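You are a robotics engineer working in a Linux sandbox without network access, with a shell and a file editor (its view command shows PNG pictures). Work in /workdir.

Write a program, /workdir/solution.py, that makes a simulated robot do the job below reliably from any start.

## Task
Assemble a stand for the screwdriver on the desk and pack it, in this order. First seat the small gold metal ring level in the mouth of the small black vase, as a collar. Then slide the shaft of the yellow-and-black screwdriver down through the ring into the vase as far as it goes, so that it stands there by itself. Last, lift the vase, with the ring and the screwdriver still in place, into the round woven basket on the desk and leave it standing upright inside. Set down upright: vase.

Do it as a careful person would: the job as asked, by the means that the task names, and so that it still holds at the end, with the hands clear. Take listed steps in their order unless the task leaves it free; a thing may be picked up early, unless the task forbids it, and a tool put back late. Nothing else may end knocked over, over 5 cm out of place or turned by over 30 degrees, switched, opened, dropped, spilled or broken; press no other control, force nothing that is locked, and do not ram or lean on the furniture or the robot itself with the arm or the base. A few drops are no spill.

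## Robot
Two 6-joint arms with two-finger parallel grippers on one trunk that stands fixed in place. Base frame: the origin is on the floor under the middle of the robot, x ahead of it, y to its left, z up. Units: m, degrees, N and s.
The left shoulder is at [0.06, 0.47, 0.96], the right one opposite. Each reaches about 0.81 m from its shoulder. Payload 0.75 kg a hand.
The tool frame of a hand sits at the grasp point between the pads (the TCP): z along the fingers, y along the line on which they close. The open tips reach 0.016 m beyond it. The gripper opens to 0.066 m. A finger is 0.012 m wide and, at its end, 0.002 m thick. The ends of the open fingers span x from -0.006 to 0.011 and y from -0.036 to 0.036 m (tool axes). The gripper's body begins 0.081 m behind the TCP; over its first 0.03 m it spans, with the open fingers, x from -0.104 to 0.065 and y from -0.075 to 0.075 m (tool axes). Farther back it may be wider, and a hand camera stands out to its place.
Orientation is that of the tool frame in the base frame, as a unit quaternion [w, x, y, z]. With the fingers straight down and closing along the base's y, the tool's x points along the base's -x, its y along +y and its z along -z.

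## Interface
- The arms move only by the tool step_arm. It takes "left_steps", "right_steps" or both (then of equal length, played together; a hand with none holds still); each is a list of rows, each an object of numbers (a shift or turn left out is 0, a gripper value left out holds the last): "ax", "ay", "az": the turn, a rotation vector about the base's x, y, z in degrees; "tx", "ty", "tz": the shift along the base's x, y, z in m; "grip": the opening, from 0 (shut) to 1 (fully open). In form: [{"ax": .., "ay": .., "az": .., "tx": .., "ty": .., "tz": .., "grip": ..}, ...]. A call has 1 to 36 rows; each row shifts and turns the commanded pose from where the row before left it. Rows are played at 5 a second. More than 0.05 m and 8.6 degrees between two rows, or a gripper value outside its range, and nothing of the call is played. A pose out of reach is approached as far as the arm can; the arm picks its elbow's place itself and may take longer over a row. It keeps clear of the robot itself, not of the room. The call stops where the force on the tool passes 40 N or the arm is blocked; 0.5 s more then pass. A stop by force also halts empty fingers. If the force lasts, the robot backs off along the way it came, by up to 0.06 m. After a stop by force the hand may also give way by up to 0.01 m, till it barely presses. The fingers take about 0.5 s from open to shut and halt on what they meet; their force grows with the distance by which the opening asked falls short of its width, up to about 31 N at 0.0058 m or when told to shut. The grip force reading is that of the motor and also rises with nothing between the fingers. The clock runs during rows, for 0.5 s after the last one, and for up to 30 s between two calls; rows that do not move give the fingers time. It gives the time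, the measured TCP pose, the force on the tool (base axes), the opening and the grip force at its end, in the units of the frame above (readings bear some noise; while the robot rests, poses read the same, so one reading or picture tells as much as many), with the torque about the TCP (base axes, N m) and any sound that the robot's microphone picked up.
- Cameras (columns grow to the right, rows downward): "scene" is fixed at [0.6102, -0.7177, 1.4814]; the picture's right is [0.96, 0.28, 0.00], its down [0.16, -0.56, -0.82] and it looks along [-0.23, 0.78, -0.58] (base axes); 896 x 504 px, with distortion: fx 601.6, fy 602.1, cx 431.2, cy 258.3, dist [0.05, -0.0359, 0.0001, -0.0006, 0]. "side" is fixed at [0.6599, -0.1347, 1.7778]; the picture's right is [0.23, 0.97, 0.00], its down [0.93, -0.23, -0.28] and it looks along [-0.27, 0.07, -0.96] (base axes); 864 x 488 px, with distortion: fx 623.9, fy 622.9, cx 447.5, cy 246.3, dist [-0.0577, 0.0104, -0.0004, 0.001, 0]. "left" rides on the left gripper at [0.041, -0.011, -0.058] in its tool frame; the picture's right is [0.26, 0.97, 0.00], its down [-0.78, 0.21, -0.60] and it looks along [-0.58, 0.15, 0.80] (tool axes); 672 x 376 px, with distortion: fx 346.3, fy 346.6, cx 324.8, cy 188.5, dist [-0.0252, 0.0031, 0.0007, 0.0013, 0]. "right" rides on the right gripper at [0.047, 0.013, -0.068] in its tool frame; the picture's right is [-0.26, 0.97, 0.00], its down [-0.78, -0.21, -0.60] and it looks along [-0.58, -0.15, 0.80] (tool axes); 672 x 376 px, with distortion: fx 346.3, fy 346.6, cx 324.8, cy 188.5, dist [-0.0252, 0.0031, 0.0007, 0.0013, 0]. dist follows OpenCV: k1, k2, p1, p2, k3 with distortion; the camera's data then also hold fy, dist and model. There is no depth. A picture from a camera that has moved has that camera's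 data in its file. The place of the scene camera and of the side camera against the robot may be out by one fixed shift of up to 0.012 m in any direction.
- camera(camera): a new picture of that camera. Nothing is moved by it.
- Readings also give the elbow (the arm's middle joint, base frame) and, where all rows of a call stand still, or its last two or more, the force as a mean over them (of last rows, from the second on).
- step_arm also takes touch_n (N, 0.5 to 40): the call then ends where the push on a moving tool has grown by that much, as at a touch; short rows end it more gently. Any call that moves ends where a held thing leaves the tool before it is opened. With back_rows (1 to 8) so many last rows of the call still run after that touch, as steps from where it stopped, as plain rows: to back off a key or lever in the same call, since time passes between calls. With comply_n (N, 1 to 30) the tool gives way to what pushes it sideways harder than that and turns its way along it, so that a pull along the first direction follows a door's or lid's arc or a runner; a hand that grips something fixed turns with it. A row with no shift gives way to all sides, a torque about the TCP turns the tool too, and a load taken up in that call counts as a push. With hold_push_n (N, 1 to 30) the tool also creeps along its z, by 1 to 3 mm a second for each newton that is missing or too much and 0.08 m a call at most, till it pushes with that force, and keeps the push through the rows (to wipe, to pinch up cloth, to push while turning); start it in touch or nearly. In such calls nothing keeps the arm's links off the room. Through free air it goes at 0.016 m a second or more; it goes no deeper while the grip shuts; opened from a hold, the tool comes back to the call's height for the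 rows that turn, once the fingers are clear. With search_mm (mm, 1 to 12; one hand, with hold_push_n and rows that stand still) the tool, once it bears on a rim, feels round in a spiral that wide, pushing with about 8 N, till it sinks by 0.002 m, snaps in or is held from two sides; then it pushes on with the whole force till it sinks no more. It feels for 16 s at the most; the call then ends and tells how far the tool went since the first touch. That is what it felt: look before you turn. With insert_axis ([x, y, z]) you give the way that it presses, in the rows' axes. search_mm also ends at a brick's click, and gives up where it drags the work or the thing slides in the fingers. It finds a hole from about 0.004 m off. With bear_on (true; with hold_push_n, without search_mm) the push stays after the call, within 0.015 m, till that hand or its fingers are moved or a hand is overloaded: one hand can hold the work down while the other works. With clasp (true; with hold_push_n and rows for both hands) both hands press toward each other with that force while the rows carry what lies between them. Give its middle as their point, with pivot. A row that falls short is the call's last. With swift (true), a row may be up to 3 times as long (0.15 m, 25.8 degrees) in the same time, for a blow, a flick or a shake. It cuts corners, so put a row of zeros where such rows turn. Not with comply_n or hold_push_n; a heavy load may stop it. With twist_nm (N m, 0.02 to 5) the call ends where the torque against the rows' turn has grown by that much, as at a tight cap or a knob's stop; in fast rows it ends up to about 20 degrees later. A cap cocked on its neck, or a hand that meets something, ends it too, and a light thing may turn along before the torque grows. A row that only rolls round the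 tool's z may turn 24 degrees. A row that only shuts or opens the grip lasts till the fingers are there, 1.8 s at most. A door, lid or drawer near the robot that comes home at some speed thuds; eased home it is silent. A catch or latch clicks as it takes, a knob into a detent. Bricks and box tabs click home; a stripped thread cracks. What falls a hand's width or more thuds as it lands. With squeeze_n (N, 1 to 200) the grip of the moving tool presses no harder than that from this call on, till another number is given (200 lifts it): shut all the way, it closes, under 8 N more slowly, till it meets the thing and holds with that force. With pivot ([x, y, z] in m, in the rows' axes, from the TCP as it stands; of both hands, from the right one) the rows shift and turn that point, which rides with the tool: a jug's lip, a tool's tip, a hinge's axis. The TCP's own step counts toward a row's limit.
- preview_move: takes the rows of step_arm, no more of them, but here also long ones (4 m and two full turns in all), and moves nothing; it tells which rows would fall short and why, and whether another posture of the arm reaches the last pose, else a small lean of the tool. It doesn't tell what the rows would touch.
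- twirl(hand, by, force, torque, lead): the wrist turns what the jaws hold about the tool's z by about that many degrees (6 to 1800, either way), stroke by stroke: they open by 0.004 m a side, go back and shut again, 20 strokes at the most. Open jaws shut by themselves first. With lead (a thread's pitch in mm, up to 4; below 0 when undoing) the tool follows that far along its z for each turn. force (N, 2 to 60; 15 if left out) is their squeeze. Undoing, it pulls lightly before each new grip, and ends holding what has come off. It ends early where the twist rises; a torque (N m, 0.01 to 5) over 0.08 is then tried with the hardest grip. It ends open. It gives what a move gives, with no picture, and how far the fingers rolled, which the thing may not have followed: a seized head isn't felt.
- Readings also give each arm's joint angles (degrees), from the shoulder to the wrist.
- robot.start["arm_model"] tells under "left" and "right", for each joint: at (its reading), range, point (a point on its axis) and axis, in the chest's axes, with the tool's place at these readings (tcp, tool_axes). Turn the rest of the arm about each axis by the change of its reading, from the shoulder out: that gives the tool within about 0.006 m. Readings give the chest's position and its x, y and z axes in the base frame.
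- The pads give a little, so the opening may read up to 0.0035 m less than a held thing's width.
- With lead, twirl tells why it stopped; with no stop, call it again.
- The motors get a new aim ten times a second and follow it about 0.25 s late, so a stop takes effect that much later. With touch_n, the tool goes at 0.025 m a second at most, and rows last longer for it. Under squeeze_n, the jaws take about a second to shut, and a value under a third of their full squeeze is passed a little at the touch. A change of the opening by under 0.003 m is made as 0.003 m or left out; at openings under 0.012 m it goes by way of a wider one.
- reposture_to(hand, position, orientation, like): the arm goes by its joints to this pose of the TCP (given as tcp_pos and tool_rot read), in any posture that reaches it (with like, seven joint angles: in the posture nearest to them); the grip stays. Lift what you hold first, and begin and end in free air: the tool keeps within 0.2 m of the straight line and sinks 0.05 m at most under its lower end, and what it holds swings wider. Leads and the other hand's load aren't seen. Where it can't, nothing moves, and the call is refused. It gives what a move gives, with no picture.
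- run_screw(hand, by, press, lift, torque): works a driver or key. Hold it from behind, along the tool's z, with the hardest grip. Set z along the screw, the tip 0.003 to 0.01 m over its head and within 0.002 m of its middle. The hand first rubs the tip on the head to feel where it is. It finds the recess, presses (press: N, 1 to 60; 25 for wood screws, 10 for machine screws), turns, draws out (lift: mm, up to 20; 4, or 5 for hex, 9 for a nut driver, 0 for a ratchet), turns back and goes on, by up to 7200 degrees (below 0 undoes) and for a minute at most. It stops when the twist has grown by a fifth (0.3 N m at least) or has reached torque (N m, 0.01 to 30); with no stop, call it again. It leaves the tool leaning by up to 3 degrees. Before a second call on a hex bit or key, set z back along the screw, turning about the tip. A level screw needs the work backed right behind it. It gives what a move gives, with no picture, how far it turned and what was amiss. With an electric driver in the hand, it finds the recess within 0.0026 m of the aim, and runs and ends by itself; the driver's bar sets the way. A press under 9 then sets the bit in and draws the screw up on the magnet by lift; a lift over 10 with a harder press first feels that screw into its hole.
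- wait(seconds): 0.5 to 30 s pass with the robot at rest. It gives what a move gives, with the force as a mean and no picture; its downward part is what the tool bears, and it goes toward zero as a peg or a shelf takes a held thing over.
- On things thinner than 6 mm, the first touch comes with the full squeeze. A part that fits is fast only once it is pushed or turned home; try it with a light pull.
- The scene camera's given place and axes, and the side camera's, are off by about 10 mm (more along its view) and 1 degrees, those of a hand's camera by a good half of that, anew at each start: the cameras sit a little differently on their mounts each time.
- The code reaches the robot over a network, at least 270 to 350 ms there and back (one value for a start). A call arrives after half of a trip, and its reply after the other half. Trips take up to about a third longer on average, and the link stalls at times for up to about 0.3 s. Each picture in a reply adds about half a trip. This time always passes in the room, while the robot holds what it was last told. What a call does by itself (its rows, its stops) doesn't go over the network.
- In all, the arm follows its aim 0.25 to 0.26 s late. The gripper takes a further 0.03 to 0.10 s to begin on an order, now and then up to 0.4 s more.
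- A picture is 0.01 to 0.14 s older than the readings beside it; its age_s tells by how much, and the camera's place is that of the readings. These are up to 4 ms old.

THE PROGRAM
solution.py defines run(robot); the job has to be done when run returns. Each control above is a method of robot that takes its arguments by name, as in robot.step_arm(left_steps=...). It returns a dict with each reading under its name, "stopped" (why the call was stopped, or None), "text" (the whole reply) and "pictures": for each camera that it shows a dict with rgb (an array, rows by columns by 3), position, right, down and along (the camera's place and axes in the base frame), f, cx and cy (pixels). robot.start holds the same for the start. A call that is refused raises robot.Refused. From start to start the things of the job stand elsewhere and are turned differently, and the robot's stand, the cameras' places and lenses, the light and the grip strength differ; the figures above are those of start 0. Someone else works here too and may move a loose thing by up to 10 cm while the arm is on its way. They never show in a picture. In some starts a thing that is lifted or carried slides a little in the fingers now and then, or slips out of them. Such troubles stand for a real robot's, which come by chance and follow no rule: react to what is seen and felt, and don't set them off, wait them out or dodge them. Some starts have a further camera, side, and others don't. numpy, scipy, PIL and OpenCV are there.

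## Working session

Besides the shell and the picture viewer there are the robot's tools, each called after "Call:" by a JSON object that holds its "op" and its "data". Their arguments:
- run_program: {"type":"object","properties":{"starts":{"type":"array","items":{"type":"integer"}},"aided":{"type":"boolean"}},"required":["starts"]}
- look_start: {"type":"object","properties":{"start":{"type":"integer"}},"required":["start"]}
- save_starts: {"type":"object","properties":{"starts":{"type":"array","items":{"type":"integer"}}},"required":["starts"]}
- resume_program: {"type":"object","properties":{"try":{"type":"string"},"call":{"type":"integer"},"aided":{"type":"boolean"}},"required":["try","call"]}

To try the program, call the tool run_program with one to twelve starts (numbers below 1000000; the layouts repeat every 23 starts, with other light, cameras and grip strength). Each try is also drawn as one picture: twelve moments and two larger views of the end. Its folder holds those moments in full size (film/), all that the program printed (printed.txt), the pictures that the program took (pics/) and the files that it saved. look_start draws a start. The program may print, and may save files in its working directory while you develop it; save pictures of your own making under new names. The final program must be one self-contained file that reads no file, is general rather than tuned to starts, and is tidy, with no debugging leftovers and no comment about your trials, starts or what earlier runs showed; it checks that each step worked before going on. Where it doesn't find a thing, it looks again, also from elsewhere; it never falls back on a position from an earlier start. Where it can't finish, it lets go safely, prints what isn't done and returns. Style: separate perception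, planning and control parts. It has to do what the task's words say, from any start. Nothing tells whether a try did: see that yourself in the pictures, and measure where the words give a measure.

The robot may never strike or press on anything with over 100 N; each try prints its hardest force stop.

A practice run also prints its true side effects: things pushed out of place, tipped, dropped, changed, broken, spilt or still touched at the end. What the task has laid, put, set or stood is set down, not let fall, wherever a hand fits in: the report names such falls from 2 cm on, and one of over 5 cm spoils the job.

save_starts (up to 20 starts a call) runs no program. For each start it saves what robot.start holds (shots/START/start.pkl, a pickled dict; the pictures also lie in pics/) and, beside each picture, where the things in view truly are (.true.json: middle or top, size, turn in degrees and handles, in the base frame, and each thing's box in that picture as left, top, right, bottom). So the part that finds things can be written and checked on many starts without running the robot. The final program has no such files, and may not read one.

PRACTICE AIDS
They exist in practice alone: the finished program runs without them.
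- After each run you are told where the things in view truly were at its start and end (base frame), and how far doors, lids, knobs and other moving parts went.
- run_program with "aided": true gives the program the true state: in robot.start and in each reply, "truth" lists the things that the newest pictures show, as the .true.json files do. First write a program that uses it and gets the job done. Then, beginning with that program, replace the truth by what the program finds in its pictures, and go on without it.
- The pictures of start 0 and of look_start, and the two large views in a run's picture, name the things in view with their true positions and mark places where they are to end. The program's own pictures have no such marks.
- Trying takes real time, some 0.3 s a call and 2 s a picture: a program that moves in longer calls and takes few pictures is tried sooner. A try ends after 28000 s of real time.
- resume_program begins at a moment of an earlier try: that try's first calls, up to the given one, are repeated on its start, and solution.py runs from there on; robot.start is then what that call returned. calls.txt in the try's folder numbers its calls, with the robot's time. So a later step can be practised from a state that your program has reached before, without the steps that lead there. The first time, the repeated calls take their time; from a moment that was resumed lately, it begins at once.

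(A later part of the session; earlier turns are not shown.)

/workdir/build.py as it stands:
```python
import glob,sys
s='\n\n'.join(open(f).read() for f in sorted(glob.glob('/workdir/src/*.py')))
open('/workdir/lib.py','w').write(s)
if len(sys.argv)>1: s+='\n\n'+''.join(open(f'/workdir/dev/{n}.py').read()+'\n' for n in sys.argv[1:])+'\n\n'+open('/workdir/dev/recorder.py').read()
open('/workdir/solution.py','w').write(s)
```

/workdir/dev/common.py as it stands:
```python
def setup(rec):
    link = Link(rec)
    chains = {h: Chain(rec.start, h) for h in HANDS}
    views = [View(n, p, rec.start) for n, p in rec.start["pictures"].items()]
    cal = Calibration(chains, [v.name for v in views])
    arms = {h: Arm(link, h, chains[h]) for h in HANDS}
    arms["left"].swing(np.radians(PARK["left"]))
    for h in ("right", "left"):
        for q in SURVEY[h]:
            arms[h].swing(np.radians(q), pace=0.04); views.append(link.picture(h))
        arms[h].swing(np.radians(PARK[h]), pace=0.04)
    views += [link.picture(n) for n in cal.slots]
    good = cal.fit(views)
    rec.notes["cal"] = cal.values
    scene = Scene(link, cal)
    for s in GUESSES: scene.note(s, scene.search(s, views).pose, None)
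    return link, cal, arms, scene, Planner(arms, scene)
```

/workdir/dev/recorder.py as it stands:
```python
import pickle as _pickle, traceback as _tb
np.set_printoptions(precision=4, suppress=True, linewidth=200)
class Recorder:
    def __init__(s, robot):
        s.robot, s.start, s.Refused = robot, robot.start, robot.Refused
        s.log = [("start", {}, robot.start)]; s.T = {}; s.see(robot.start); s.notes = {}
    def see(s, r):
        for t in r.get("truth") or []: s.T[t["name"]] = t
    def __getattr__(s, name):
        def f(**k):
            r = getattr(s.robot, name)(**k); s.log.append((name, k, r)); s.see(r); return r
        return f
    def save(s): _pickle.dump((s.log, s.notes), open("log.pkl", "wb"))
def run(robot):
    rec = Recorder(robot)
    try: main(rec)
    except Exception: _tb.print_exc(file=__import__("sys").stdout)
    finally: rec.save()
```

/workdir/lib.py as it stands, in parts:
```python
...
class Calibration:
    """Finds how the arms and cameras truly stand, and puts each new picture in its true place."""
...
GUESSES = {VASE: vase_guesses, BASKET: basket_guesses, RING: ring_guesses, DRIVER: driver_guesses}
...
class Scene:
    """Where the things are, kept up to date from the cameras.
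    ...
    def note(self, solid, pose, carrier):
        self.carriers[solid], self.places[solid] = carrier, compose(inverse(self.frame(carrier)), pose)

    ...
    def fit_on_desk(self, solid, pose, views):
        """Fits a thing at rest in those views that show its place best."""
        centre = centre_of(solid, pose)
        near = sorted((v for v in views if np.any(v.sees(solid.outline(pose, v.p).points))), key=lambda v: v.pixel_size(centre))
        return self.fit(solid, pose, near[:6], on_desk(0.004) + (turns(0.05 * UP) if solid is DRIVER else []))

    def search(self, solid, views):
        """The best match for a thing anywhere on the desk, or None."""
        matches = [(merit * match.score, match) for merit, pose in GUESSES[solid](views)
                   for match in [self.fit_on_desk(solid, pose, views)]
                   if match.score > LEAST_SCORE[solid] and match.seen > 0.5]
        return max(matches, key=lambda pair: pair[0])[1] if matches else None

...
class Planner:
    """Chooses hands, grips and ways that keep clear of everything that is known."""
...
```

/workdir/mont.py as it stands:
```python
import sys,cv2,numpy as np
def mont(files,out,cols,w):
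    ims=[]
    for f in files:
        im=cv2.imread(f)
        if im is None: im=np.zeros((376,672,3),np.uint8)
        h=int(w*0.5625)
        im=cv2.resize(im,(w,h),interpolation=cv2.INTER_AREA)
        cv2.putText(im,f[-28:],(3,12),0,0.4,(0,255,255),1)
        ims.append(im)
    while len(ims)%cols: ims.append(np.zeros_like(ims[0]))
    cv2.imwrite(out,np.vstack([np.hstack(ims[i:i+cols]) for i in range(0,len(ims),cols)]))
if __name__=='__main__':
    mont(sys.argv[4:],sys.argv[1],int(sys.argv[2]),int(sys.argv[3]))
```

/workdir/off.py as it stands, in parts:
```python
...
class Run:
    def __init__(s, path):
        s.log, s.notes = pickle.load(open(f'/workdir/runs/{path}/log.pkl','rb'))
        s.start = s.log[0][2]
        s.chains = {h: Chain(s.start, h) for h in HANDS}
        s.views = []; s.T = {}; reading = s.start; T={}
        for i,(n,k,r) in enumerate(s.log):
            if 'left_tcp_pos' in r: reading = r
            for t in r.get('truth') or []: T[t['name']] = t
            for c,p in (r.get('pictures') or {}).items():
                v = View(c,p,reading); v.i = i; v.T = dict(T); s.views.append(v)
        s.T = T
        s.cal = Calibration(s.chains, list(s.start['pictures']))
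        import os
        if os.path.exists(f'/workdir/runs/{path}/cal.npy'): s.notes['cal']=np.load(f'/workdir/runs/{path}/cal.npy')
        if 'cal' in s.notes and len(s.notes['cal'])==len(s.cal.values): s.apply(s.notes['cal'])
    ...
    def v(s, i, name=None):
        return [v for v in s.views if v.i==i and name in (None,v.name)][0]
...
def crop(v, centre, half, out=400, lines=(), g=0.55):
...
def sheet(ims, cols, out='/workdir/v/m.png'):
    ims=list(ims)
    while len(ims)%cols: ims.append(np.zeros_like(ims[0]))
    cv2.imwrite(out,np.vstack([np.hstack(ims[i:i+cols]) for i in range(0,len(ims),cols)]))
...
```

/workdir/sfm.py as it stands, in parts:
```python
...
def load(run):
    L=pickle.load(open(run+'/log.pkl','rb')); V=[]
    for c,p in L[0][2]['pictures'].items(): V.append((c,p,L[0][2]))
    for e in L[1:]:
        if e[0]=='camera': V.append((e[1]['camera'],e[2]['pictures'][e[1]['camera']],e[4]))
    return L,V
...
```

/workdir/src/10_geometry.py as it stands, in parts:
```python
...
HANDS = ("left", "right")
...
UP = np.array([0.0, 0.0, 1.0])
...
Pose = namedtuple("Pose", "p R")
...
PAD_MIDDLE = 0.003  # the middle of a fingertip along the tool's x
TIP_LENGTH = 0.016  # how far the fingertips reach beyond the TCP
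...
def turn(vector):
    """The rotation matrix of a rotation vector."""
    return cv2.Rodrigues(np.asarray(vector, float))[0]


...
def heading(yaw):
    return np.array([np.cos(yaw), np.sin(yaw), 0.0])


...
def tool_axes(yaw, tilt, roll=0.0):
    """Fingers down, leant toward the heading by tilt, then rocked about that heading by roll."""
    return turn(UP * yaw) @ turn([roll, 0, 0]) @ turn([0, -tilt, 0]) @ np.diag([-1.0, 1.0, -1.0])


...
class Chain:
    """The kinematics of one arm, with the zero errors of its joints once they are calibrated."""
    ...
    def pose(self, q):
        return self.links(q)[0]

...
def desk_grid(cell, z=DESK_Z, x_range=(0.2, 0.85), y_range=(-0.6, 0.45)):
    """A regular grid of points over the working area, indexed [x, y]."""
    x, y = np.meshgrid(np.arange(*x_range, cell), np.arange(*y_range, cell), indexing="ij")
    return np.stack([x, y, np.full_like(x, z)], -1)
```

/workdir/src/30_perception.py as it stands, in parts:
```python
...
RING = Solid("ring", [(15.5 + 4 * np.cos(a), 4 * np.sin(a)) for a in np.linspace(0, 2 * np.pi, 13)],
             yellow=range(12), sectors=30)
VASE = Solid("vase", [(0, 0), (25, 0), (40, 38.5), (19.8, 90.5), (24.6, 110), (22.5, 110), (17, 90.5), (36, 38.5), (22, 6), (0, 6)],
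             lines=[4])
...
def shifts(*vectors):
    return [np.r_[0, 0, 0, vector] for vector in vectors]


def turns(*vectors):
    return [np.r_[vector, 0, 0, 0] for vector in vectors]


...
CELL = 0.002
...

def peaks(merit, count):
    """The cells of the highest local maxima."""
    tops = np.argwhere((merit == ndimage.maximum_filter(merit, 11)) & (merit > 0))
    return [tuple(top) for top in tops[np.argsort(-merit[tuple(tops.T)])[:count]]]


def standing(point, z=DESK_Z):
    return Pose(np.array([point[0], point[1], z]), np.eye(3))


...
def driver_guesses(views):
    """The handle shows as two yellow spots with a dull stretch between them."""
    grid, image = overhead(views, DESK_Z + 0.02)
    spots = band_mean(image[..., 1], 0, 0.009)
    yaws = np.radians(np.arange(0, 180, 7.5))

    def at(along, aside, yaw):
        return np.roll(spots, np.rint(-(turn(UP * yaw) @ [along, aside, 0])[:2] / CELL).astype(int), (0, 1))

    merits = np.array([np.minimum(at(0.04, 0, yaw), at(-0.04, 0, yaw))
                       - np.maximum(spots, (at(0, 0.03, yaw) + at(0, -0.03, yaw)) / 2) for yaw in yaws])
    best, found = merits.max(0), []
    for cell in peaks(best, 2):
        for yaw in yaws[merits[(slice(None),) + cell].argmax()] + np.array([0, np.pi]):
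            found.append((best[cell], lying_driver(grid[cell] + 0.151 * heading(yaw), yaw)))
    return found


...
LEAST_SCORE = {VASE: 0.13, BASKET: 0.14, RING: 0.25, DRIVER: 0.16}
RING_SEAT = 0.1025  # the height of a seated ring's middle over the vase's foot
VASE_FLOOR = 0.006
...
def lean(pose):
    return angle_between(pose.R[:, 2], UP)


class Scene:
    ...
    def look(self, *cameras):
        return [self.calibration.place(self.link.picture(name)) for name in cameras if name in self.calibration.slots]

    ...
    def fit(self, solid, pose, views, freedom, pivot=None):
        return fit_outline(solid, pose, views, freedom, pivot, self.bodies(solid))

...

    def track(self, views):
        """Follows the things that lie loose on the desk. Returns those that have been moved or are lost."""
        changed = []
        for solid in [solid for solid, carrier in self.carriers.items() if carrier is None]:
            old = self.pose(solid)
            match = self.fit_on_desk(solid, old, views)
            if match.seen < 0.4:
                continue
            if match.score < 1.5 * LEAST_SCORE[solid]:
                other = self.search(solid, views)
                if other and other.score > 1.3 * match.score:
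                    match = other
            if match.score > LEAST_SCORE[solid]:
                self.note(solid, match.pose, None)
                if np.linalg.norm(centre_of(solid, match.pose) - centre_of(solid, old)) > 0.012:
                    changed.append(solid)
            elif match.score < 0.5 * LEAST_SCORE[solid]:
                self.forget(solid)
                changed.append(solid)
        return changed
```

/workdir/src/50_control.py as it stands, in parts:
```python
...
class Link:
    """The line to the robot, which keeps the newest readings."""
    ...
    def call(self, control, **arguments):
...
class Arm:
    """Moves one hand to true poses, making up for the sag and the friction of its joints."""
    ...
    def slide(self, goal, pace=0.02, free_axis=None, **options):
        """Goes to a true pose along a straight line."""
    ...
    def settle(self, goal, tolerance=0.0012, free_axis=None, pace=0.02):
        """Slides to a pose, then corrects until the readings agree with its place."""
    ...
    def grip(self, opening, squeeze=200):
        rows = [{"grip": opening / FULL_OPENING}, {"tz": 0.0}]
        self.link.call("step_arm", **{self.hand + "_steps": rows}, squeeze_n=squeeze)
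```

Call:
{"op": "run_program", "data": {"starts": [2,4,20], "aided": true}}

```text
start 2: the program ran to its end; ended at 140 s after 76 calls; force stops 0; side effects: none; picture: runs/014_start2/film.png
truly, at the start (base frame, m): throwing ring middle [0.4, 0.01, 0.805], turned 0.0 degrees; clay vase middle [0.37, 0.13, 0.855], turned 0.0 degrees; cross screwdriver middle [0.53, -0.07, 0.815], turned 0.0 degrees; coiled basket middle [0.408, -0.193, 0.835], turned 95.0 degrees; clay hen middle [0.38, 0.29, 0.848], turned -90.0 degrees; display turntable switch middle [0.486, 0.11, 0.846], turned to -0.0 degrees (shut 0.0, open 36.0); voice fader middle [0.402, -0.32, 0.85], slid to 0.0 (shut 0.0, open 0.064); display turntable plate middle [0.61, 0.18, 0.841], turned to 0.0 degrees (shut 0.0, open 360.0); display turntable middle [0.59, 0.18, 0.817], turned -90.0 degrees; keys fader middle [0.402, -0.376, 0.85], slid to 0.0 (shut 0.0, open 0.064); voice bass knob middle [0.51, -0.32, 0.85], turned to 130.0 degrees (shut 0.0, open 260.0); tape fader middle [0.402, -0.432, 0.85], slid to 0.0 (shut 0.0, open 0.064); voice treble knob middle [0.562, -0.32, 0.85], turned to 130.0 degrees (shut 0.0, open 260.0); keys bass knob middle [0.51, -0.376, 0.85], turned to 130.0 degrees (shut 0.0, open 260.0)
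truly, at the end (base frame, m): throwing ring middle [0.37, 0.13, 0.911], turned 15.0 degrees; clay vase middle [0.37, 0.13, 0.855], turned 0.0 degrees; cross screwdriver middle [0.53, -0.07, 0.815], turned 0.0 degrees; coiled basket middle [0.408, -0.193, 0.835], turned 95.0 degrees; display turntable switch middle [0.486, 0.11, 0.846], turned to -0.0 degrees (shut 0.0, open 36.0); clay hen middle [0.38, 0.29, 0.848], turned -90.0 degrees; display turntable middle [0.59, 0.18, 0.817], turned -90.0 degrees; display turntable plate middle [0.61, 0.18, 0.841], turned to 0.0 degrees (shut 0.0, open 360.0); voice fader middle [0.402, -0.32, 0.85], slid to 0.0 (shut 0.0, open 0.064); keys fader middle [0.402, -0.376, 0.85], slid to 0.0 (shut 0.0, open 0.064); tape fader middle [0.402, -0.432, 0.85], slid to 0.0 (shut 0.0, open 0.064); main fader middle [0.402, -0.488, 0.85], slid to 0.0 (shut 0.0, open 0.064); voice bass knob middle [0.51, -0.32, 0.85], turned to 130.0 degrees (shut 0.0, open 260.0); keys bass knob middle [0.51, -0.376, 0.85], turned to 130.0 degrees (shut 0.0, open 260.0); tape bass knob middle [0.51, -0.432, 0.85], turned to 130.0 degrees (shut 0.0, open 260.0); record button middle [0.41, -0.545, 0.844], slid to -0.0 (shut 0.0, open 0.003)
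truly, parts that move: display turntable switch turns from 0 (shut) to 36 (open) degrees: -0 at the start, -0 to -0 on the way, -0 at the end; voice fader slides from 0 (shut) to 64 (open) mm: 0 at the start, 0 to 0 on the way, 0 at the end; display turntable plate turns from 0 (shut) to 360 (open) degrees: 0 at the start, 0 to 0 on the way, 0 at the end; keys fader slides from 0 (shut) to 64 (open) mm: 0 at the start, 0 to 0 on the way, 0 at the end; voice bass knob turns from 0 (shut) to 260 (open) degrees: 130 at the start, 130 to 130 on the way, 130 at the end; tape fader slides from 0 (shut) to 64 (open) mm: 0 at the start, 0 to 0 on the way, 0 at the end; voice treble knob turns from 0 (shut) to 260 (open) degrees: 130 at the start, 130 to 130 on the way, 130 at the end; keys bass knob turns from 0 (shut) to 260 (open) degrees: 130 at the start, 130 to 130 on the way, 130 at the end
left 0.5 [53. 40. 49.  3. 81. -8.]
0.14 [0.4002 0.0099 0.8046] [0.3708 0.1304 0.7998] []
0.07 [0.4003 0.0095 0.8048] [0.3708 0.1304 0.7998] []
0.025 [0.4008 0.0094 0.8048] [0.3708 0.1304 0.7998] []
[0.401  0.0093 0.8045] 0.76
miss [-0.6454  0.3599 -0.9205]
opening 0.0407
in hand [ 2.3205  0.361  13.0254] [-9.8  0.3] 0.66 0.0403
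0.0 [47. 14. 86.  1. 70.  2.]
in hand [ 2.5908 -0.1827 12.7271] [-9.6 -0.2] 0.72 0.0403
0.06 [0.3707 0.1307 0.7994] 0.4 0.37
in hand [ 2.7269 -0.2125 12.4891] [-10.2   0.1] 0.74 0.0403
0.025 [0.3711 0.1302 0.7992] 0.47 0.64
in hand [ 3.561  -0.3427 13.075 ] [-11.    0.4] 0.72 0.0403
0.008 [0.3708 0.1301 0.7993] 0.5 0.53
miss [ 0.3299 -0.4829  0.8403]
seated [  0.3661   0.0166 111.6614] 4.4 0.71 {'name': 'throwing ring', 'centre': [0.37, 0.13, 0.911], 'size': [0.047, 0.048, 0.014], 'yaw': 15.0, 'tilt': 9, 'foot_top_z': [0.9, 0.923]} [0.37, 0.13, 0.855]

start 4: the program ran to its end; ended at 72 s after 41 calls; force stops 0; side effects: none; picture: runs/014_start4/film.png
truly, at the start (base frame, m): throwing ring middle [0.35, 0.06, 0.805], turned 0.0 degrees; clay vase middle [0.32, 0.18, 0.855], turned 0.0 degrees; cross screwdriver middle [0.48, -0.02, 0.815], turned 0.0 degrees; coiled basket middle [0.379, -0.135, 0.835], turned -174.0 degrees; display turntable switch middle [0.436, 0.16, 0.846], turned to -0.0 degrees (shut 0.0, open 36.0); clay hen middle [0.33, 0.34, 0.848], turned -90.0 degrees; voice fader middle [0.352, -0.27, 0.85], slid to 0.0 (shut 0.0, open 0.064); voice bass knob middle [0.46, -0.27, 0.85], turned to 130.0 degrees (shut 0.0, open 260.0); keys fader middle [0.352, -0.326, 0.85], slid to 0.0 (shut 0.0, open 0.064); display turntable plate middle [0.56, 0.23, 0.841], turned to 0.0 degrees (shut 0.0, open 360.0); display turntable middle [0.54, 0.23, 0.817], turned -90.0 degrees; voice treble knob middle [0.512, -0.27, 0.85], turned to 130.0 degrees (shut 0.0, open 260.0); keys bass knob middle [0.46, -0.326, 0.85], turned to 130.0 degrees (shut 0.0, open 260.0); tape fader middle [0.352, -0.382, 0.85], slid to 0.0 (shut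 0.0, open 0.064); voice gain knob middle [0.564, -0.27, 0.85], turned to 0.0 degrees (shut 0.0, open 260.0); keys treble knob middle [0.512, -0.326, 0.85], turned to 130.0 degrees (shut 0.0, open 260.0)
truly, at the end (base frame, m): throwing ring middle [0.35, 0.06, 0.805], turned 0.0 degrees; clay vase middle [0.32, 0.18, 0.855], turned 0.0 degrees; cross screwdriver middle [0.48, -0.02, 0.815], turned 0.0 degrees; coiled basket middle [0.379, -0.135, 0.835], turned -174.0 degrees; voice fader middle [0.352, -0.27, 0.85], slid to 0.0 (shut 0.0, open 0.064); keys fader middle [0.352, -0.326, 0.85], slid to 0.0 (shut 0.0, open 0.064); tape fader middle [0.352, -0.382, 0.85], slid to 0.0 (shut 0.0, open 0.064); clay hen middle [0.33, 0.34, 0.848], turned -90.0 degrees; main fader middle [0.352, -0.438, 0.85], slid to 0.0 (shut 0.0, open 0.064); voice bass knob middle [0.46, -0.27, 0.85], turned to 130.0 degrees (shut 0.0, open 260.0); keys bass knob middle [0.46, -0.326, 0.85], turned to 130.0 degrees (shut 0.0, open 260.0); display turntable switch middle [0.436, 0.16, 0.846], turned to -0.0 degrees (shut 0.0, open 36.0); tape bass knob middle [0.46, -0.382, 0.85], turned to 130.0 degrees (shut 0.0, open 260.0); record button middle [0.36, -0.495, 0.844], slid to -0.0 (shut 0.0, open 0.003); sound mixer middle [0.46, -0.38, 0.946], turned -90.0 degrees; voice treble knob middle [0.512, -0.27, 0.85], turned to 130.0 degrees (shut 0.0, open 260.0)
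truly, parts that move: display turntable switch turns from 0 (shut) to 36 (open) degrees: -0 at the start, -0 to -0 on the way, -0 at the end; voice fader slides from 0 (shut) to 64 (open) mm: 0 at the start, 0 to 0 on the way, 0 at the end; voice bass knob turns from 0 (shut) to 260 (open) degrees: 130 at the start, 130 to 130 on the way, 130 at the end; keys fader slides from 0 (shut) to 64 (open) mm: 0 at the start, 0 to 0 on the way, 0 at the end; display turntable plate turns from 0 (shut) to 360 (open) degrees: 0 at the start, 0 to 0 on the way, 0 at the end; voice treble knob turns from 0 (shut) to 260 (open) degrees: 130 at the start, 130 to 130 on the way, 130 at the end; keys bass knob turns from 0 (shut) to 260 (open) degrees: 130 at the start, 130 to 130 on the way, 130 at the end; tape fader slides from 0 (shut) to 64 (open) mm: 0 at the start, 0 to 0 on the way, 0 at the end
Traceback (most recent call last):
  File "solution.py", line 1133, in run
    try: main(rec)
         ~~~~^^^^^
  File "solution.py", line 1079, in main
    link, cal, arms, scene, planner = setup(rec)
                                      ~~~~~^^^^^
  File "solution.py", line 1074, in setup
    for s in GUESSES: scene.note(s, scene.search(s, views).pose, None)
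                                    ^^^^^^^^^^^^^^^^^^^^^^^^^^^
AttributeError: 'NoneType' object has no attribute 'pose'

start 20: the program ran to its end; ended at 151 s after 86 calls; force stops 0; side effects: none; picture: runs/014_start20/film.png
truly, at the start (base frame, m): throwing ring middle [0.4, -0.04, 0.805], turned 0.0 degrees; clay vase middle [0.37, 0.08, 0.855], turned 0.0 degrees; cross screwdriver middle [0.53, -0.12, 0.815], turned 0.0 degrees; coiled basket middle [0.501, -0.243, 0.835], turned 90.0 degrees; clay hen middle [0.38, 0.24, 0.848], turned -90.0 degrees; display turntable switch middle [0.486, 0.06, 0.846], turned to -0.0 degrees (shut 0.0, open 36.0); voice fader middle [0.402, -0.37, 0.85], slid to 0.0 (shut 0.0, open 0.064); keys fader middle [0.402, -0.426, 0.85], slid to 0.0 (shut 0.0, open 0.064); voice bass knob middle [0.51, -0.37, 0.85], turned to 130.0 degrees (shut 0.0, open 260.0); voice treble knob middle [0.562, -0.37, 0.85], turned to 130.0 degrees (shut 0.0, open 260.0); keys bass knob middle [0.51, -0.426, 0.85], turned to 130.0 degrees (shut 0.0, open 260.0); tape fader middle [0.402, -0.482, 0.85], slid to 0.0 (shut 0.0, open 0.064); display turntable middle [0.59, 0.13, 0.817], turned -90.0 degrees; display turntable plate middle [0.61, 0.13, 0.841], turned to 0.0 degrees (shut 0.0, open 360.0); keys treble knob middle [0.562, -0.426, 0.85], turned to 130.0 degrees (shut 0.0, open 260.0); voice gain knob middle [0.614, -0.37, 0.85], turned to 0.0 degrees (shut 0.0, open 260.0)
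truly, at the end (base frame, m): throwing ring middle [0.37, 0.077, 0.911], turned -16.0 degrees; clay vase middle [0.37, 0.078, 0.855], turned -2.0 degrees; cross screwdriver middle [0.53, -0.12, 0.815], turned 0.0 degrees; coiled basket middle [0.501, -0.243, 0.835], turned 90.0 degrees; display turntable switch middle [0.486, 0.06, 0.846], turned to -0.0 degrees (shut 0.0, open 36.0); clay hen middle [0.38, 0.24, 0.848], turned -90.0 degrees; display turntable middle [0.59, 0.13, 0.817], turned -90.0 degrees; display turntable plate middle [0.61, 0.13, 0.841], turned to 0.0 degrees (shut 0.0, open 360.0); voice fader middle [0.402, -0.37, 0.85], slid to 0.0 (shut 0.0, open 0.064); keys fader middle [0.402, -0.426, 0.85], slid to 0.0 (shut 0.0, open 0.064); tape fader middle [0.402, -0.482, 0.85], slid to 0.0 (shut 0.0, open 0.064); voice bass knob middle [0.51, -0.37, 0.85], turned to 130.0 degrees (shut 0.0, open 260.0); main fader middle [0.402, -0.538, 0.85], slid to 0.0 (shut 0.0, open 0.064); keys bass knob middle [0.51, -0.426, 0.85], turned to 130.0 degrees (shut 0.0, open 260.0)
truly, parts that move: display turntable switch turns from 0 (shut) to 36 (open) degrees: -0 at the start, -0 to -0 on the way, -0 at the end; voice fader slides from 0 (shut) to 64 (open) mm: 0 at the start, 0 to 0 on the way, 0 at the end; keys fader slides from 0 (shut) to 64 (open) mm: 0 at the start, 0 to 0 on the way, 0 at the end; voice bass knob turns from 0 (shut) to 260 (open) degrees: 130 at the start, 130 to 130 on the way, 130 at the end; voice treble knob turns from 0 (shut) to 260 (open) degrees: 130 at the start, 130 to 130 on the way, 130 at the end; keys bass knob turns from 0 (shut) to 260 (open) degrees: 130 at the start, 130 to 130 on the way, 130 at the end; tape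 fader slides from 0 (shut) to 64 (open) mm: 0 at the start, 0 to 0 on the way, 0 at the end; display turntable plate turns from 0 (shut) to 360 (open) degrees: 0 at the start, 0 to 0 on the way, 0 at the end
left 2.48 [58. 42. 47. -5. 71. 10.]
0.14 [ 0.4066 -0.0338  0.8043] [0.3759 0.0869 0.8   ] []
0.07 [ 0.4075 -0.0349  0.805 ] [0.3759 0.0869 0.8   ] []
0.025 [ 0.4075 -0.035   0.8054] [0.3759 0.0869 0.8   ] []
[ 0.4076 -0.035   0.8055] 0.79
miss [-0.6202  0.3744 -0.4959]
opening 0.0406
in hand [ 4.7112  0.4248 12.2949] [-20.7   0.1] 0.71 0.0406
0.0 [51. 14. 87.  0. 57. -5.]
in hand [ 5.0931  0.2536 12.6109] [-20.1  -0.3] 0.73 0.0406
0.06 [0.3718 0.0881 0.8   ] 0.29 0.1
in hand [ 5.0689  0.3402 12.637 ] [-19.7  -0.3] 0.75 0.0406
0.025 [0.3758 0.086  0.7994] 0.45 0.24
in hand [ 4.6091  0.5029 13.2114] [-18.6  -0.1] 0.74 0.0406
0.008 [0.376  0.0851 0.7993] 0.52 0.24
miss [1.1858 0.2003 1.4879]
seated [  4.3395  -1.6389 108.7342] 26.3 0.45 {'name': 'throwing ring', 'centre': [0.37, 0.077, 0.911], 'size': [0.047, 0.048, 0.014], 'yaw': -16.0, 'tilt': 49, 'foot_top_z': [0.882, 0.94]} [0.37, 0.078, 0.855]
```

```bash
cd /workdir && cat > t3.py <<'E'
from off import *
ims=[]
for name in sys.argv[1:]:
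    r=Run(name); vs=[v for v in r.views if v.name in HANDS][-5:]+[v for v in r.views if v.name=='scene'][-1:]
    c=np.array(r.T['clay vase']['centre'])+[0,0,.055]
    ims+=[crop(v,c,0.05,300) for v in vs]
sheet(ims,6)
E
python3 t3.py 014_start2 014_start20
```

```text
(no output)
```

View /workdir/v/m.png

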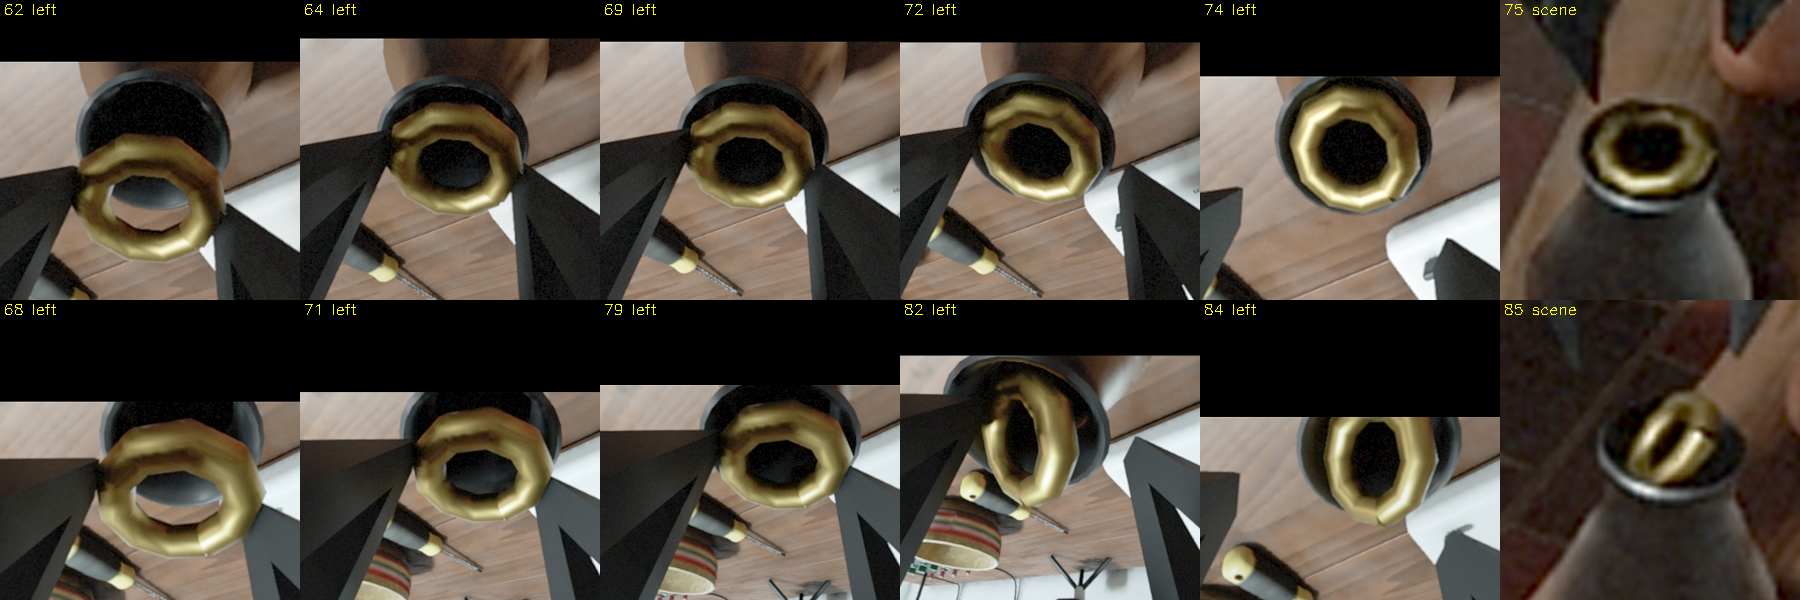

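```bash
cd /workdir
cat > t3.py <<'E'
from off import *
r=Run(sys.argv[1]); sc=Scene(None,r.cal)
for s in GUESSES:
    print(s.name,[(round(float(me),2),round(m.score,2),round(m.seen,1),m.pose.p[:2]) for me,p in GUESSES[s](r.views) for m in [sc.fit_on_desk(s,p,r.views)]])
    m=sc.search(s,r.views)
    if m: sc.note(s,m.pose,None)
E
python3 t3.py 014_start4; python3 mont.py v/m.png 2 800 runs/014_start4/pics/$(ls runs/014_start4/pics | grep png | tail -1) $(ls runs/014_start4/pics/*.png | tail -4 | head -3)
```

```text
vase [(1.31, 0.08, np.float64(2.8), array([ 0.429 , -0.4741])), (1.12, 0.13, np.float64(1.9), array([ 0.7343, -0.1539])), (1.1, 0.3, np.float64(3.4), array([0.32  , 0.1802])), (1.06, 0.13, np.float64(0.8), array([ 0.8464, -0.4229])), (0.23, 0.1, np.float64(2.0), array([ 0.1996, -0.6012])), (0.13, 0.11, np.float64(2.0), array([ 0.2276, -0.5471])), (0.12, 0.12, np.float64(2.0), array([ 0.1983, -0.4615])), (0.11, 0.14, np.float64(4.1), array([0.3326, 0.3648]))]
basket [(0.38, 0.39, np.float64(2.8), array([ 0.379 , -0.1351])), (0.13, 0.07, np.float64(2.7), array([ 0.3479, -0.5185])), (0.11, 0.07, np.float64(3.6), array([ 0.3446, -0.4002]))]
ring [(0.35, 0.75, np.float64(3.1), array([0.3497, 0.0588])), (0.09, 0.06, np.float64(2.0), array([ 0.2183, -0.5906])), (0.07, 0.06, np.float64(3.0), array([ 0.514 , -0.4062]))]
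screwdriver [(0.28, 0.08, np.float64(3.4), array([0.3875, 0.3949])), (0.28, 0.04, np.float64(1.9), array([0.0873, 0.3624])), (0.27, 0.08, np.float64(1.9), array([0.087 , 0.4269])), (0.27, 0.08, np.float64(3.6), array([0.3856, 0.3776]))]
```

View /workdir/v/m.png

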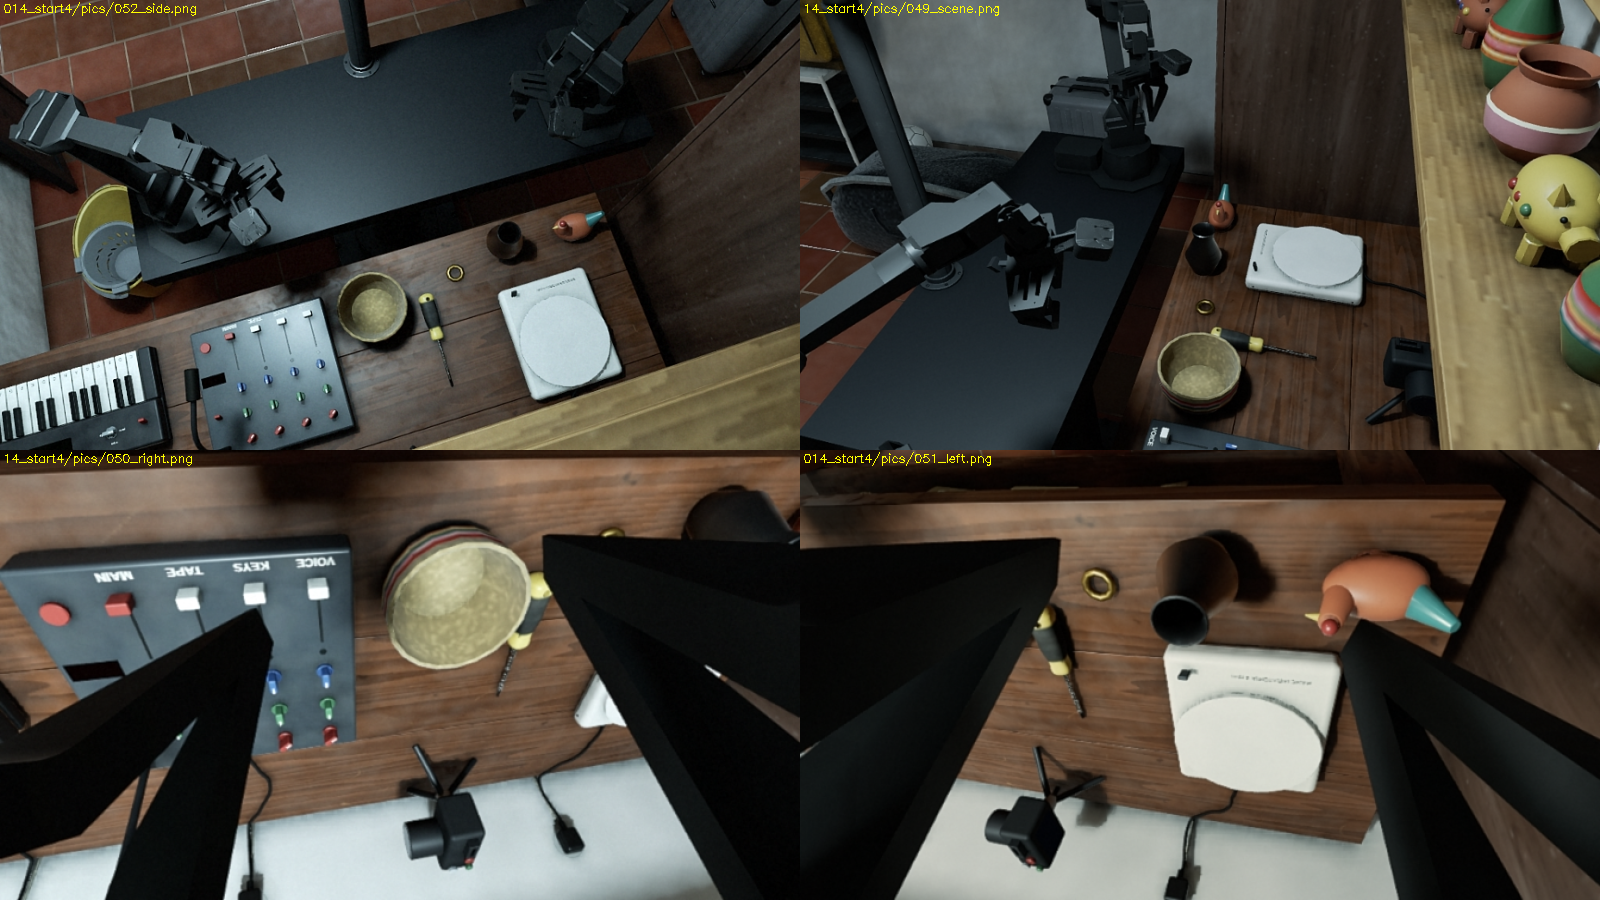

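```bash
cd /workdir && python3 - <<'E'
p='src/30_perception.py'; s=open(p).read()
s=s.replace('''def peaks(merit, count):
    """The cells of the highest local maxima."""
    tops = np.argwhere((merit == ndimage.maximum_filter(merit, 11)) & (merit > 0))
''','''def peaks(merit, count):
    """The cells of the highest local maxima within the hands' reach."""
    x, y, _ = np.moveaxis(desk_grid(CELL), -1, 0)
    in_reach = (x > 0.23) & (x < 0.74) & (np.abs(y) < 0.36)
    tops = np.argwhere((merit == ndimage.maximum_filter(merit, 15)) & (merit > 0) & in_reach)
''').replace("for cell in peaks(best, 2):","for cell in peaks(best, 3):")
s=s.replace("RING_SEAT = 0.1025","RING_SEAT = 0.111")
open(p,'w').write(s)
E
cat > dev/recorder.py <<'E'
import pickle as _pickle, traceback as _tb
np.set_printoptions(precision=4, suppress=True, linewidth=200)
_scenes = []; _init = Scene.__init__
def _hook(self, *a): _init(self, *a); _scenes.append(self)
Scene.__init__ = _hook
class Recorder:
    def __init__(s, robot):
        s.robot, s.start, s.Refused = robot, robot.start, robot.Refused
        if "STATE" in globals(): s.start = {**STATE["start"], **{k: v for k, v in robot.start.items() if k != "pictures"}}
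        s.log = [("start", {}, s.start)]; s.T = {}; s.see(robot.start); s.notes = {"snap": {}}
    def see(s, r):
        for t in r.get("truth") or []: s.T[t["name"]] = t
    def __getattr__(s, name):
        def f(**k):
            s.snap()
            r = getattr(s.robot, name)(**k); s.log.append((name, k, r)); s.see(r); return r
        return f
    def snap(s):
        if _scenes:
            c = _scenes[-1]; s.notes["cal"] = c.calibration.values
            s.notes["snap"][len(s.log) - 1] = [(k.name, getattr(v, "name", getattr(v, "hand", None)), tuple(c.places[k])) for k, v in c.carriers.items()]
    def save(s): s.snap(); _pickle.dump((s.log, s.notes), open("log.pkl", "wb"))
def run(robot):
    rec = Recorder(robot)
    try: main(rec)
    except Exception: _tb.print_exc(file=__import__("sys").stdout)
    finally: rec.save()
E
cat > mkstate.py <<'E'
import pickle,sys,base64
log,notes=pickle.load(open(f'/workdir/runs/{sys.argv[1]}/log.pkl','rb')); n=int(sys.argv[2])
s=log[0][2]; start={k:s[k] for k in ('arm_model','chest position')}; start['pictures']={}; start['cameras']=s.get('cameras') or list(s['pictures'])
st=dict(start=start,cal=notes['cal'],snap=notes.get('snap',{}).get(n))
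open('/workdir/dev/state.py','w').write('import pickle as _p, base64 as _b\nSTATE = _p.loads(_b.b64decode(%r))\n'%base64.b64encode(pickle.dumps(st)))
E
cat >> dev/common.py <<'E'
def resume(rec):
    link = Link(rec); chains = {h: Chain(rec.start, h) for h in HANDS}
    cal = Calibration(chains, rec.start["cameras"]); cal.values = STATE["cal"]
    for h in HANDS: chains[h].zero_error = cal.values[cal.slots[h]][6:].copy()
    link.call("wait", seconds=0.5)
    arms = {h: Arm(link, h, chains[h]) for h in HANDS}; scene = Scene(link, cal)
    named = {s.name: s for s in GUESSES} | arms | {None: None}
    for n, c, p in STATE["snap"] or []: scene.carriers[named[n]], scene.places[named[n]] = named[c], Pose(*p)
    return link, cal, arms, scene, Planner(arms, scene)
def tr(rec, name):
    t = [v for k, v in rec.T.items() if k.endswith(name)][0]; return f"{name} {t['centre']} tilt {t['tilt']} yaw {t['yaw']}"
E
python3 - <<'E'
p='/workdir/off.py'; s=open(p).read()
s=s.replace("list(s.start['pictures']))","s.start.get('cameras') or list(s.start['pictures']))")
open(p,'w').write(s)
E
cat > dev/press.py <<'E'
def main(rec):
    link, cal, arms, scene, planner = resume(rec)
    arm = arms["left"]
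    vase = standing([0.3708, 0.1301]); scene.note(VASE, vase, None)
    def seat():
        views = scene.look(arm.hand)
        m = scene.fit(RING, Pose(vase.p + UP * RING_SEAT, np.eye(3)), views, shifts(*np.diag([0.002, 0.002, 0.003])) + turns([0.15, 0, 0], [0, 0.15, 0]))
        print("   est", 1000 * (m.pose.p - vase.p), np.degrees(m.pose.R[:2, 2]).round(1), round(m.score, 2), tr(rec, "ring"), tr(rec, "vase"))
    arm.grip(0.029)
    yaw0 = np.arctan2(-arm.pose.R[1, 0], -arm.pose.R[0, 0])
    for yaw, depths in ((yaw0, (0.003, 0.0, -0.003)), (yaw0 + np.pi / 2, (0.0, -0.004, -0.01, -0.02))):
        R = tool_axes(yaw, 0.0)
        def at(d): return Pose(vase.p + UP * (RING_SEAT + 0.005 + d) - R @ [PAD_MIDDLE, 0, TIP_LENGTH], R)
        arm.slide(at(0.03)); seat(); arm.settle(at(0.008))
        for d in depths:
            c = arm.command
            arm.slide(at(d), pace=0.003)
            print(d, 1000 * (arm.pose.p - at(0).p), link.reading["left_ft_force"]); seat()
        arm.slide(at(0.03)); seat()
E
python3 mkstate.py 014_start2 76; python3 build.py state common press; python3 t3.py 014_start4 | tail -1; tail -3 runs/014_start2/calls.txt
```

```text
screwdriver [(0.27, 0.4, np.float64(5.8), array([ 0.5774, -0.0207])), (0.27, 0.19, np.float64(5.2), array([ 0.2803, -0.0245])), (0.26, 0.07, np.float64(3.5), array([0.3834, 0.3863])), (0.26, 0.03, np.float64(3.1), array([0.0867, 0.337 ])), (0.24, 0.08, np.float64(2.5), array([0.3903, 0.3242])), (0.24, 0.03, np.float64(3.1), array([0.0869, 0.3281]))]
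74 138.9 s camera
75 139.4 s camera
76 139.9 s camera
```

Call:
{"op": "resume_program", "data": {"try": "014_start2", "call": 76, "aided": true}}

```text
start 2: the program ran to its end; ended at 173 s after 26 calls; force stops 1, the hardest at 44 N; side effects: none; picture: runs/015_start2/film.png
truly, at the start (base frame, m): throwing ring middle [0.4, 0.01, 0.805], turned 0.0 degrees; clay vase middle [0.37, 0.13, 0.855], turned 0.0 degrees; cross screwdriver middle [0.53, -0.07, 0.815], turned 0.0 degrees; coiled basket middle [0.408, -0.193, 0.835], turned 95.0 degrees; clay hen middle [0.38, 0.29, 0.848], turned -90.0 degrees; display turntable switch middle [0.486, 0.11, 0.846], turned to -0.0 degrees (shut 0.0, open 36.0); voice fader middle [0.402, -0.32, 0.85], slid to 0.0 (shut 0.0, open 0.064); display turntable plate middle [0.61, 0.18, 0.841], turned to 0.0 degrees (shut 0.0, open 360.0); display turntable middle [0.59, 0.18, 0.817], turned -90.0 degrees; keys fader middle [0.402, -0.376, 0.85], slid to 0.0 (shut 0.0, open 0.064); voice bass knob middle [0.51, -0.32, 0.85], turned to 130.0 degrees (shut 0.0, open 260.0); tape fader middle [0.402, -0.432, 0.85], slid to 0.0 (shut 0.0, open 0.064); voice treble knob middle [0.562, -0.32, 0.85], turned to 130.0 degrees (shut 0.0, open 260.0); keys bass knob middle [0.51, -0.376, 0.85], turned to 130.0 degrees (shut 0.0, open 260.0)
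truly, at the end (base frame, m): throwing ring middle [0.37, 0.13, 0.911], turned 15.0 degrees; clay vase middle [0.37, 0.13, 0.855], turned 0.0 degrees; cross screwdriver middle [0.53, -0.07, 0.815], turned 0.0 degrees; coiled basket middle [0.408, -0.193, 0.835], turned 95.0 degrees; display turntable switch middle [0.486, 0.11, 0.846], turned to -0.0 degrees (shut 0.0, open 36.0); clay hen middle [0.38, 0.29, 0.848], turned -90.0 degrees; display turntable middle [0.59, 0.18, 0.817], turned -90.0 degrees; display turntable plate middle [0.61, 0.18, 0.841], turned to 0.0 degrees (shut 0.0, open 360.0); voice fader middle [0.402, -0.32, 0.85], slid to 0.0 (shut 0.0, open 0.064); keys fader middle [0.402, -0.376, 0.85], slid to 0.0 (shut 0.0, open 0.064); tape fader middle [0.402, -0.432, 0.85], slid to 0.0 (shut 0.0, open 0.064); main fader middle [0.402, -0.488, 0.85], slid to 0.0 (shut 0.0, open 0.064); voice bass knob middle [0.51, -0.32, 0.85], turned to 130.0 degrees (shut 0.0, open 260.0); keys bass knob middle [0.51, -0.376, 0.85], turned to 130.0 degrees (shut 0.0, open 260.0); tape bass knob middle [0.51, -0.432, 0.85], turned to 130.0 degrees (shut 0.0, open 260.0); record button middle [0.41, -0.545, 0.844], slid to -0.0 (shut 0.0, open 0.003)
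truly, parts that move: display turntable switch turns from 0 (shut) to 36 (open) degrees: -0 at the start, -0 to -0 on the way, -0 at the end; voice fader slides from 0 (shut) to 64 (open) mm: 0 at the start, 0 to 0 on the way, 0 at the end; display turntable plate turns from 0 (shut) to 360 (open) degrees: 0 at the start, 0 to 0 on the way, 0 at the end; keys fader slides from 0 (shut) to 64 (open) mm: 0 at the start, 0 to 0 on the way, 0 at the end; voice bass knob turns from 0 (shut) to 260 (open) degrees: 130 at the start, 130 to 130 on the way, 130 at the end; tape fader slides from 0 (shut) to 64 (open) mm: 0 at the start, 0 to 0 on the way, 0 at the end; voice treble knob turns from 0 (shut) to 260 (open) degrees: 130 at the start, 130 to 130 on the way, 130 at the end; keys bass knob turns from 0 (shut) to 260 (open) degrees: 130 at the start, 130 to 130 on the way, 130 at the end
   est [ -0.2001   0.5578 112.703 ] [-3.2 -3.4] 0.7 ring [0.37, 0.13, 0.911] tilt 9 yaw 15.0 vase [0.37, 0.13, 0.855] tilt 0 yaw 0.0
0.003 [-0.4105  0.3138  2.6962] [0.0, -0.4, 5.5]
   est [  0.0416   0.3849 111.5163] [-5.6 -6. ] 0.64 ring [0.37, 0.13, 0.911] tilt 9 yaw 15.0 vase [0.37, 0.13, 0.855] tilt 0 yaw 0.0
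0.0 [ 1.2495 -0.1826  0.9914] [2.7, -2.6, 10.1]
   est [  0.2711   0.3959 111.7915] [-1.9 -4. ] 0.64 ring [0.37, 0.13, 0.911] tilt 5 yaw 15.0 vase [0.37, 0.13, 0.855] tilt 0 yaw 0.0
-0.003 [ 1.3218 -0.2848 -0.1593] [4.9, -3.5, 13.6]
   est [  0.0595   0.4527 111.3794] [-0.2 -2.5] 0.65 ring [0.37, 0.13, 0.911] tilt 1 yaw 15.0 vase [0.37, 0.13, 0.855] tilt 0 yaw 0.0
   est [ -0.4422   0.0916 113.3786] [ 1.  -0.6] 0.66 ring [0.37, 0.13, 0.911] tilt 1 yaw 15.0 vase [0.37, 0.13, 0.855] tilt 0 yaw 0.0
   est [ -0.9471  -0.2251 112.2507] [1.5 2.9] 0.71 ring [0.37, 0.13, 0.911] tilt 1 yaw 15.0 vase [0.37, 0.13, 0.855] tilt 0 yaw 0.0
0.0 [ 1.4713 -0.5451  0.7074] [0.3, -1.6, 5.4]
   est [ -0.7425  -0.2185 112.0285] [0.7 0.1] 0.75 ring [0.37, 0.13, 0.911] tilt 1 yaw 15.0 vase [0.37, 0.13, 0.855] tilt 0 yaw 0.0
-0.004 [ 1.5024 -0.4416 -0.5866] [8.0, -7.2, 17.6]
   est [ -0.8873  -0.3157 112.0989] [-0.1  0.6] 0.76 ring [0.37, 0.13, 0.911] tilt 1 yaw 15.0 vase [0.37, 0.13, 0.855] tilt 0 yaw 0.0
-0.01 [ 1.4697 -0.354  -0.4754] [6.7, -5.1, 23.8]
   est [ -1.0411  -0.3391 111.959 ] [-0.4  0.5] 0.75 ring [0.37, 0.13, 0.911] tilt 1 yaw 15.0 vase [0.37, 0.13, 0.855] tilt 0 yaw 0.0
Traceback (most recent call last):
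  File "solution.py", line 1139, in run
    try: main(rec)
         ~~~~^^^^^
  File "solution.py", line 1109, in main
    arm.slide(at(d), pace=0.003)
    ~~~~~~~~~^^^^^^^^^^^^^^^^^^^
  File "solution.py", line 1038, in slide
    self.follow(path, **options)
    ~~~~~~~~~~~^^^^^^^^^^^^^^^^^
  File "solution.py", line 1018, in follow
    raise Setback(f"the {self.hand} arm was stopped: {reply['stopped']}")
<run_path>.Setback: the left arm was stopped: stopped in row 9 (left hand): the force on the tool passed its limit at 44 N (the readings are from after the stop); the commanded pose is now the measured one
```

```bash
cd /workdir
python3 - <<'E'
p='/workdir/src/30_perception.py'; s=open(p).read()
s=s.replace('''    def track(self, views):''','''    def ring_in_mouth(self, views):
        """The best match for the ring in the vase's mouth, at whatever tilt."""
        seat = self.pose(VASE).p + UP * RING_SEAT
        tilts = [0 * UP] + [tilt * heading(yaw) for tilt in (0.6, 1.2) for yaw in np.arange(6) * np.pi / 3]
        freedom = shifts(*np.diag([0.0015, 0.0015, 0.001])) + turns([0.15, 0, 0], [0, 0.15, 0])
        best = None
        for tilt in tilts:
            match = self.fit(RING, Pose(seat, turn(tilt)), views, freedom)
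            best = match if best is None or match.score > best.score else best
        return best

    def track(self, views):''')
open(p,'w').write(s)
E
cat > dev/press.py <<'E'
def main(rec):
    link, cal, arms, scene, planner = resume(rec)
    arm = arms["left"]
    scene.note(VASE, standing([0.376, 0.0851]), None)
    def seat():
        views = scene.look(arm.hand, "scene")
        m = scene.ring_in_mouth(views); scene.note(RING, m.pose, VASE)
        v = scene.fit_on_desk(VASE, scene.pose(VASE), views[:1]); scene.note(VASE, v.pose, None)
        print("   est", 1000 * (m.pose.p - v.pose.p), v.pose.p, np.degrees(lean(m.pose)).round(1), round(m.score, 2), tr(rec, "ring"), tr(rec, "vase"))
        return m.pose
    R = tool_axes(np.radians(-45), 0)
    def at(d, R): return Pose(scene.pose(VASE).p + UP * (RING_SEAT + 0.005 + d) - R @ [PAD_MIDDLE, 0, TIP_LENGTH], R)
    arm.slide(at(0.03, R)); 
    for k in range(2):
        ring = seat(); th = lean(ring); n = ring.R[:, 2]
        yaw = np.arctan2(n[1], n[0]) + np.pi / 2
        yaw = (yaw + np.radians(45) + np.pi / 2) % np.pi - np.pi / 2 - np.radians(45); R = tool_axes(yaw, 0); print("yaw", np.degrees(yaw))
        arm.slide(at(0.03, R)); arm.grip(0.032 * np.cos(th) - 0.002); arm.settle(at(0.016 * np.sin(th) + 0.004, R))
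        for d in np.linspace(0.016 * np.sin(th), 0, 4)[1:] if th > 0.3 else []:
            arm.slide(at(d, R), pace=0.002, opening=2 * np.sqrt(0.016 ** 2 - d ** 2) - 0.002)
            print(d, 1000 * (arm.pose.p - at(0, R).p), arm.opening, link.reading["left_ft_force"]); seat()
        arm.slide(at(-0.004, R), pace=0.002); print(1000 * (arm.pose.p - at(0, R).p), link.reading["left_ft_force"])
        arm.slide(at(0.03, R))
    seat()
E
python3 mkstate.py 014_start20 86; python3 build.py state common press
```

```text
(no output)
```

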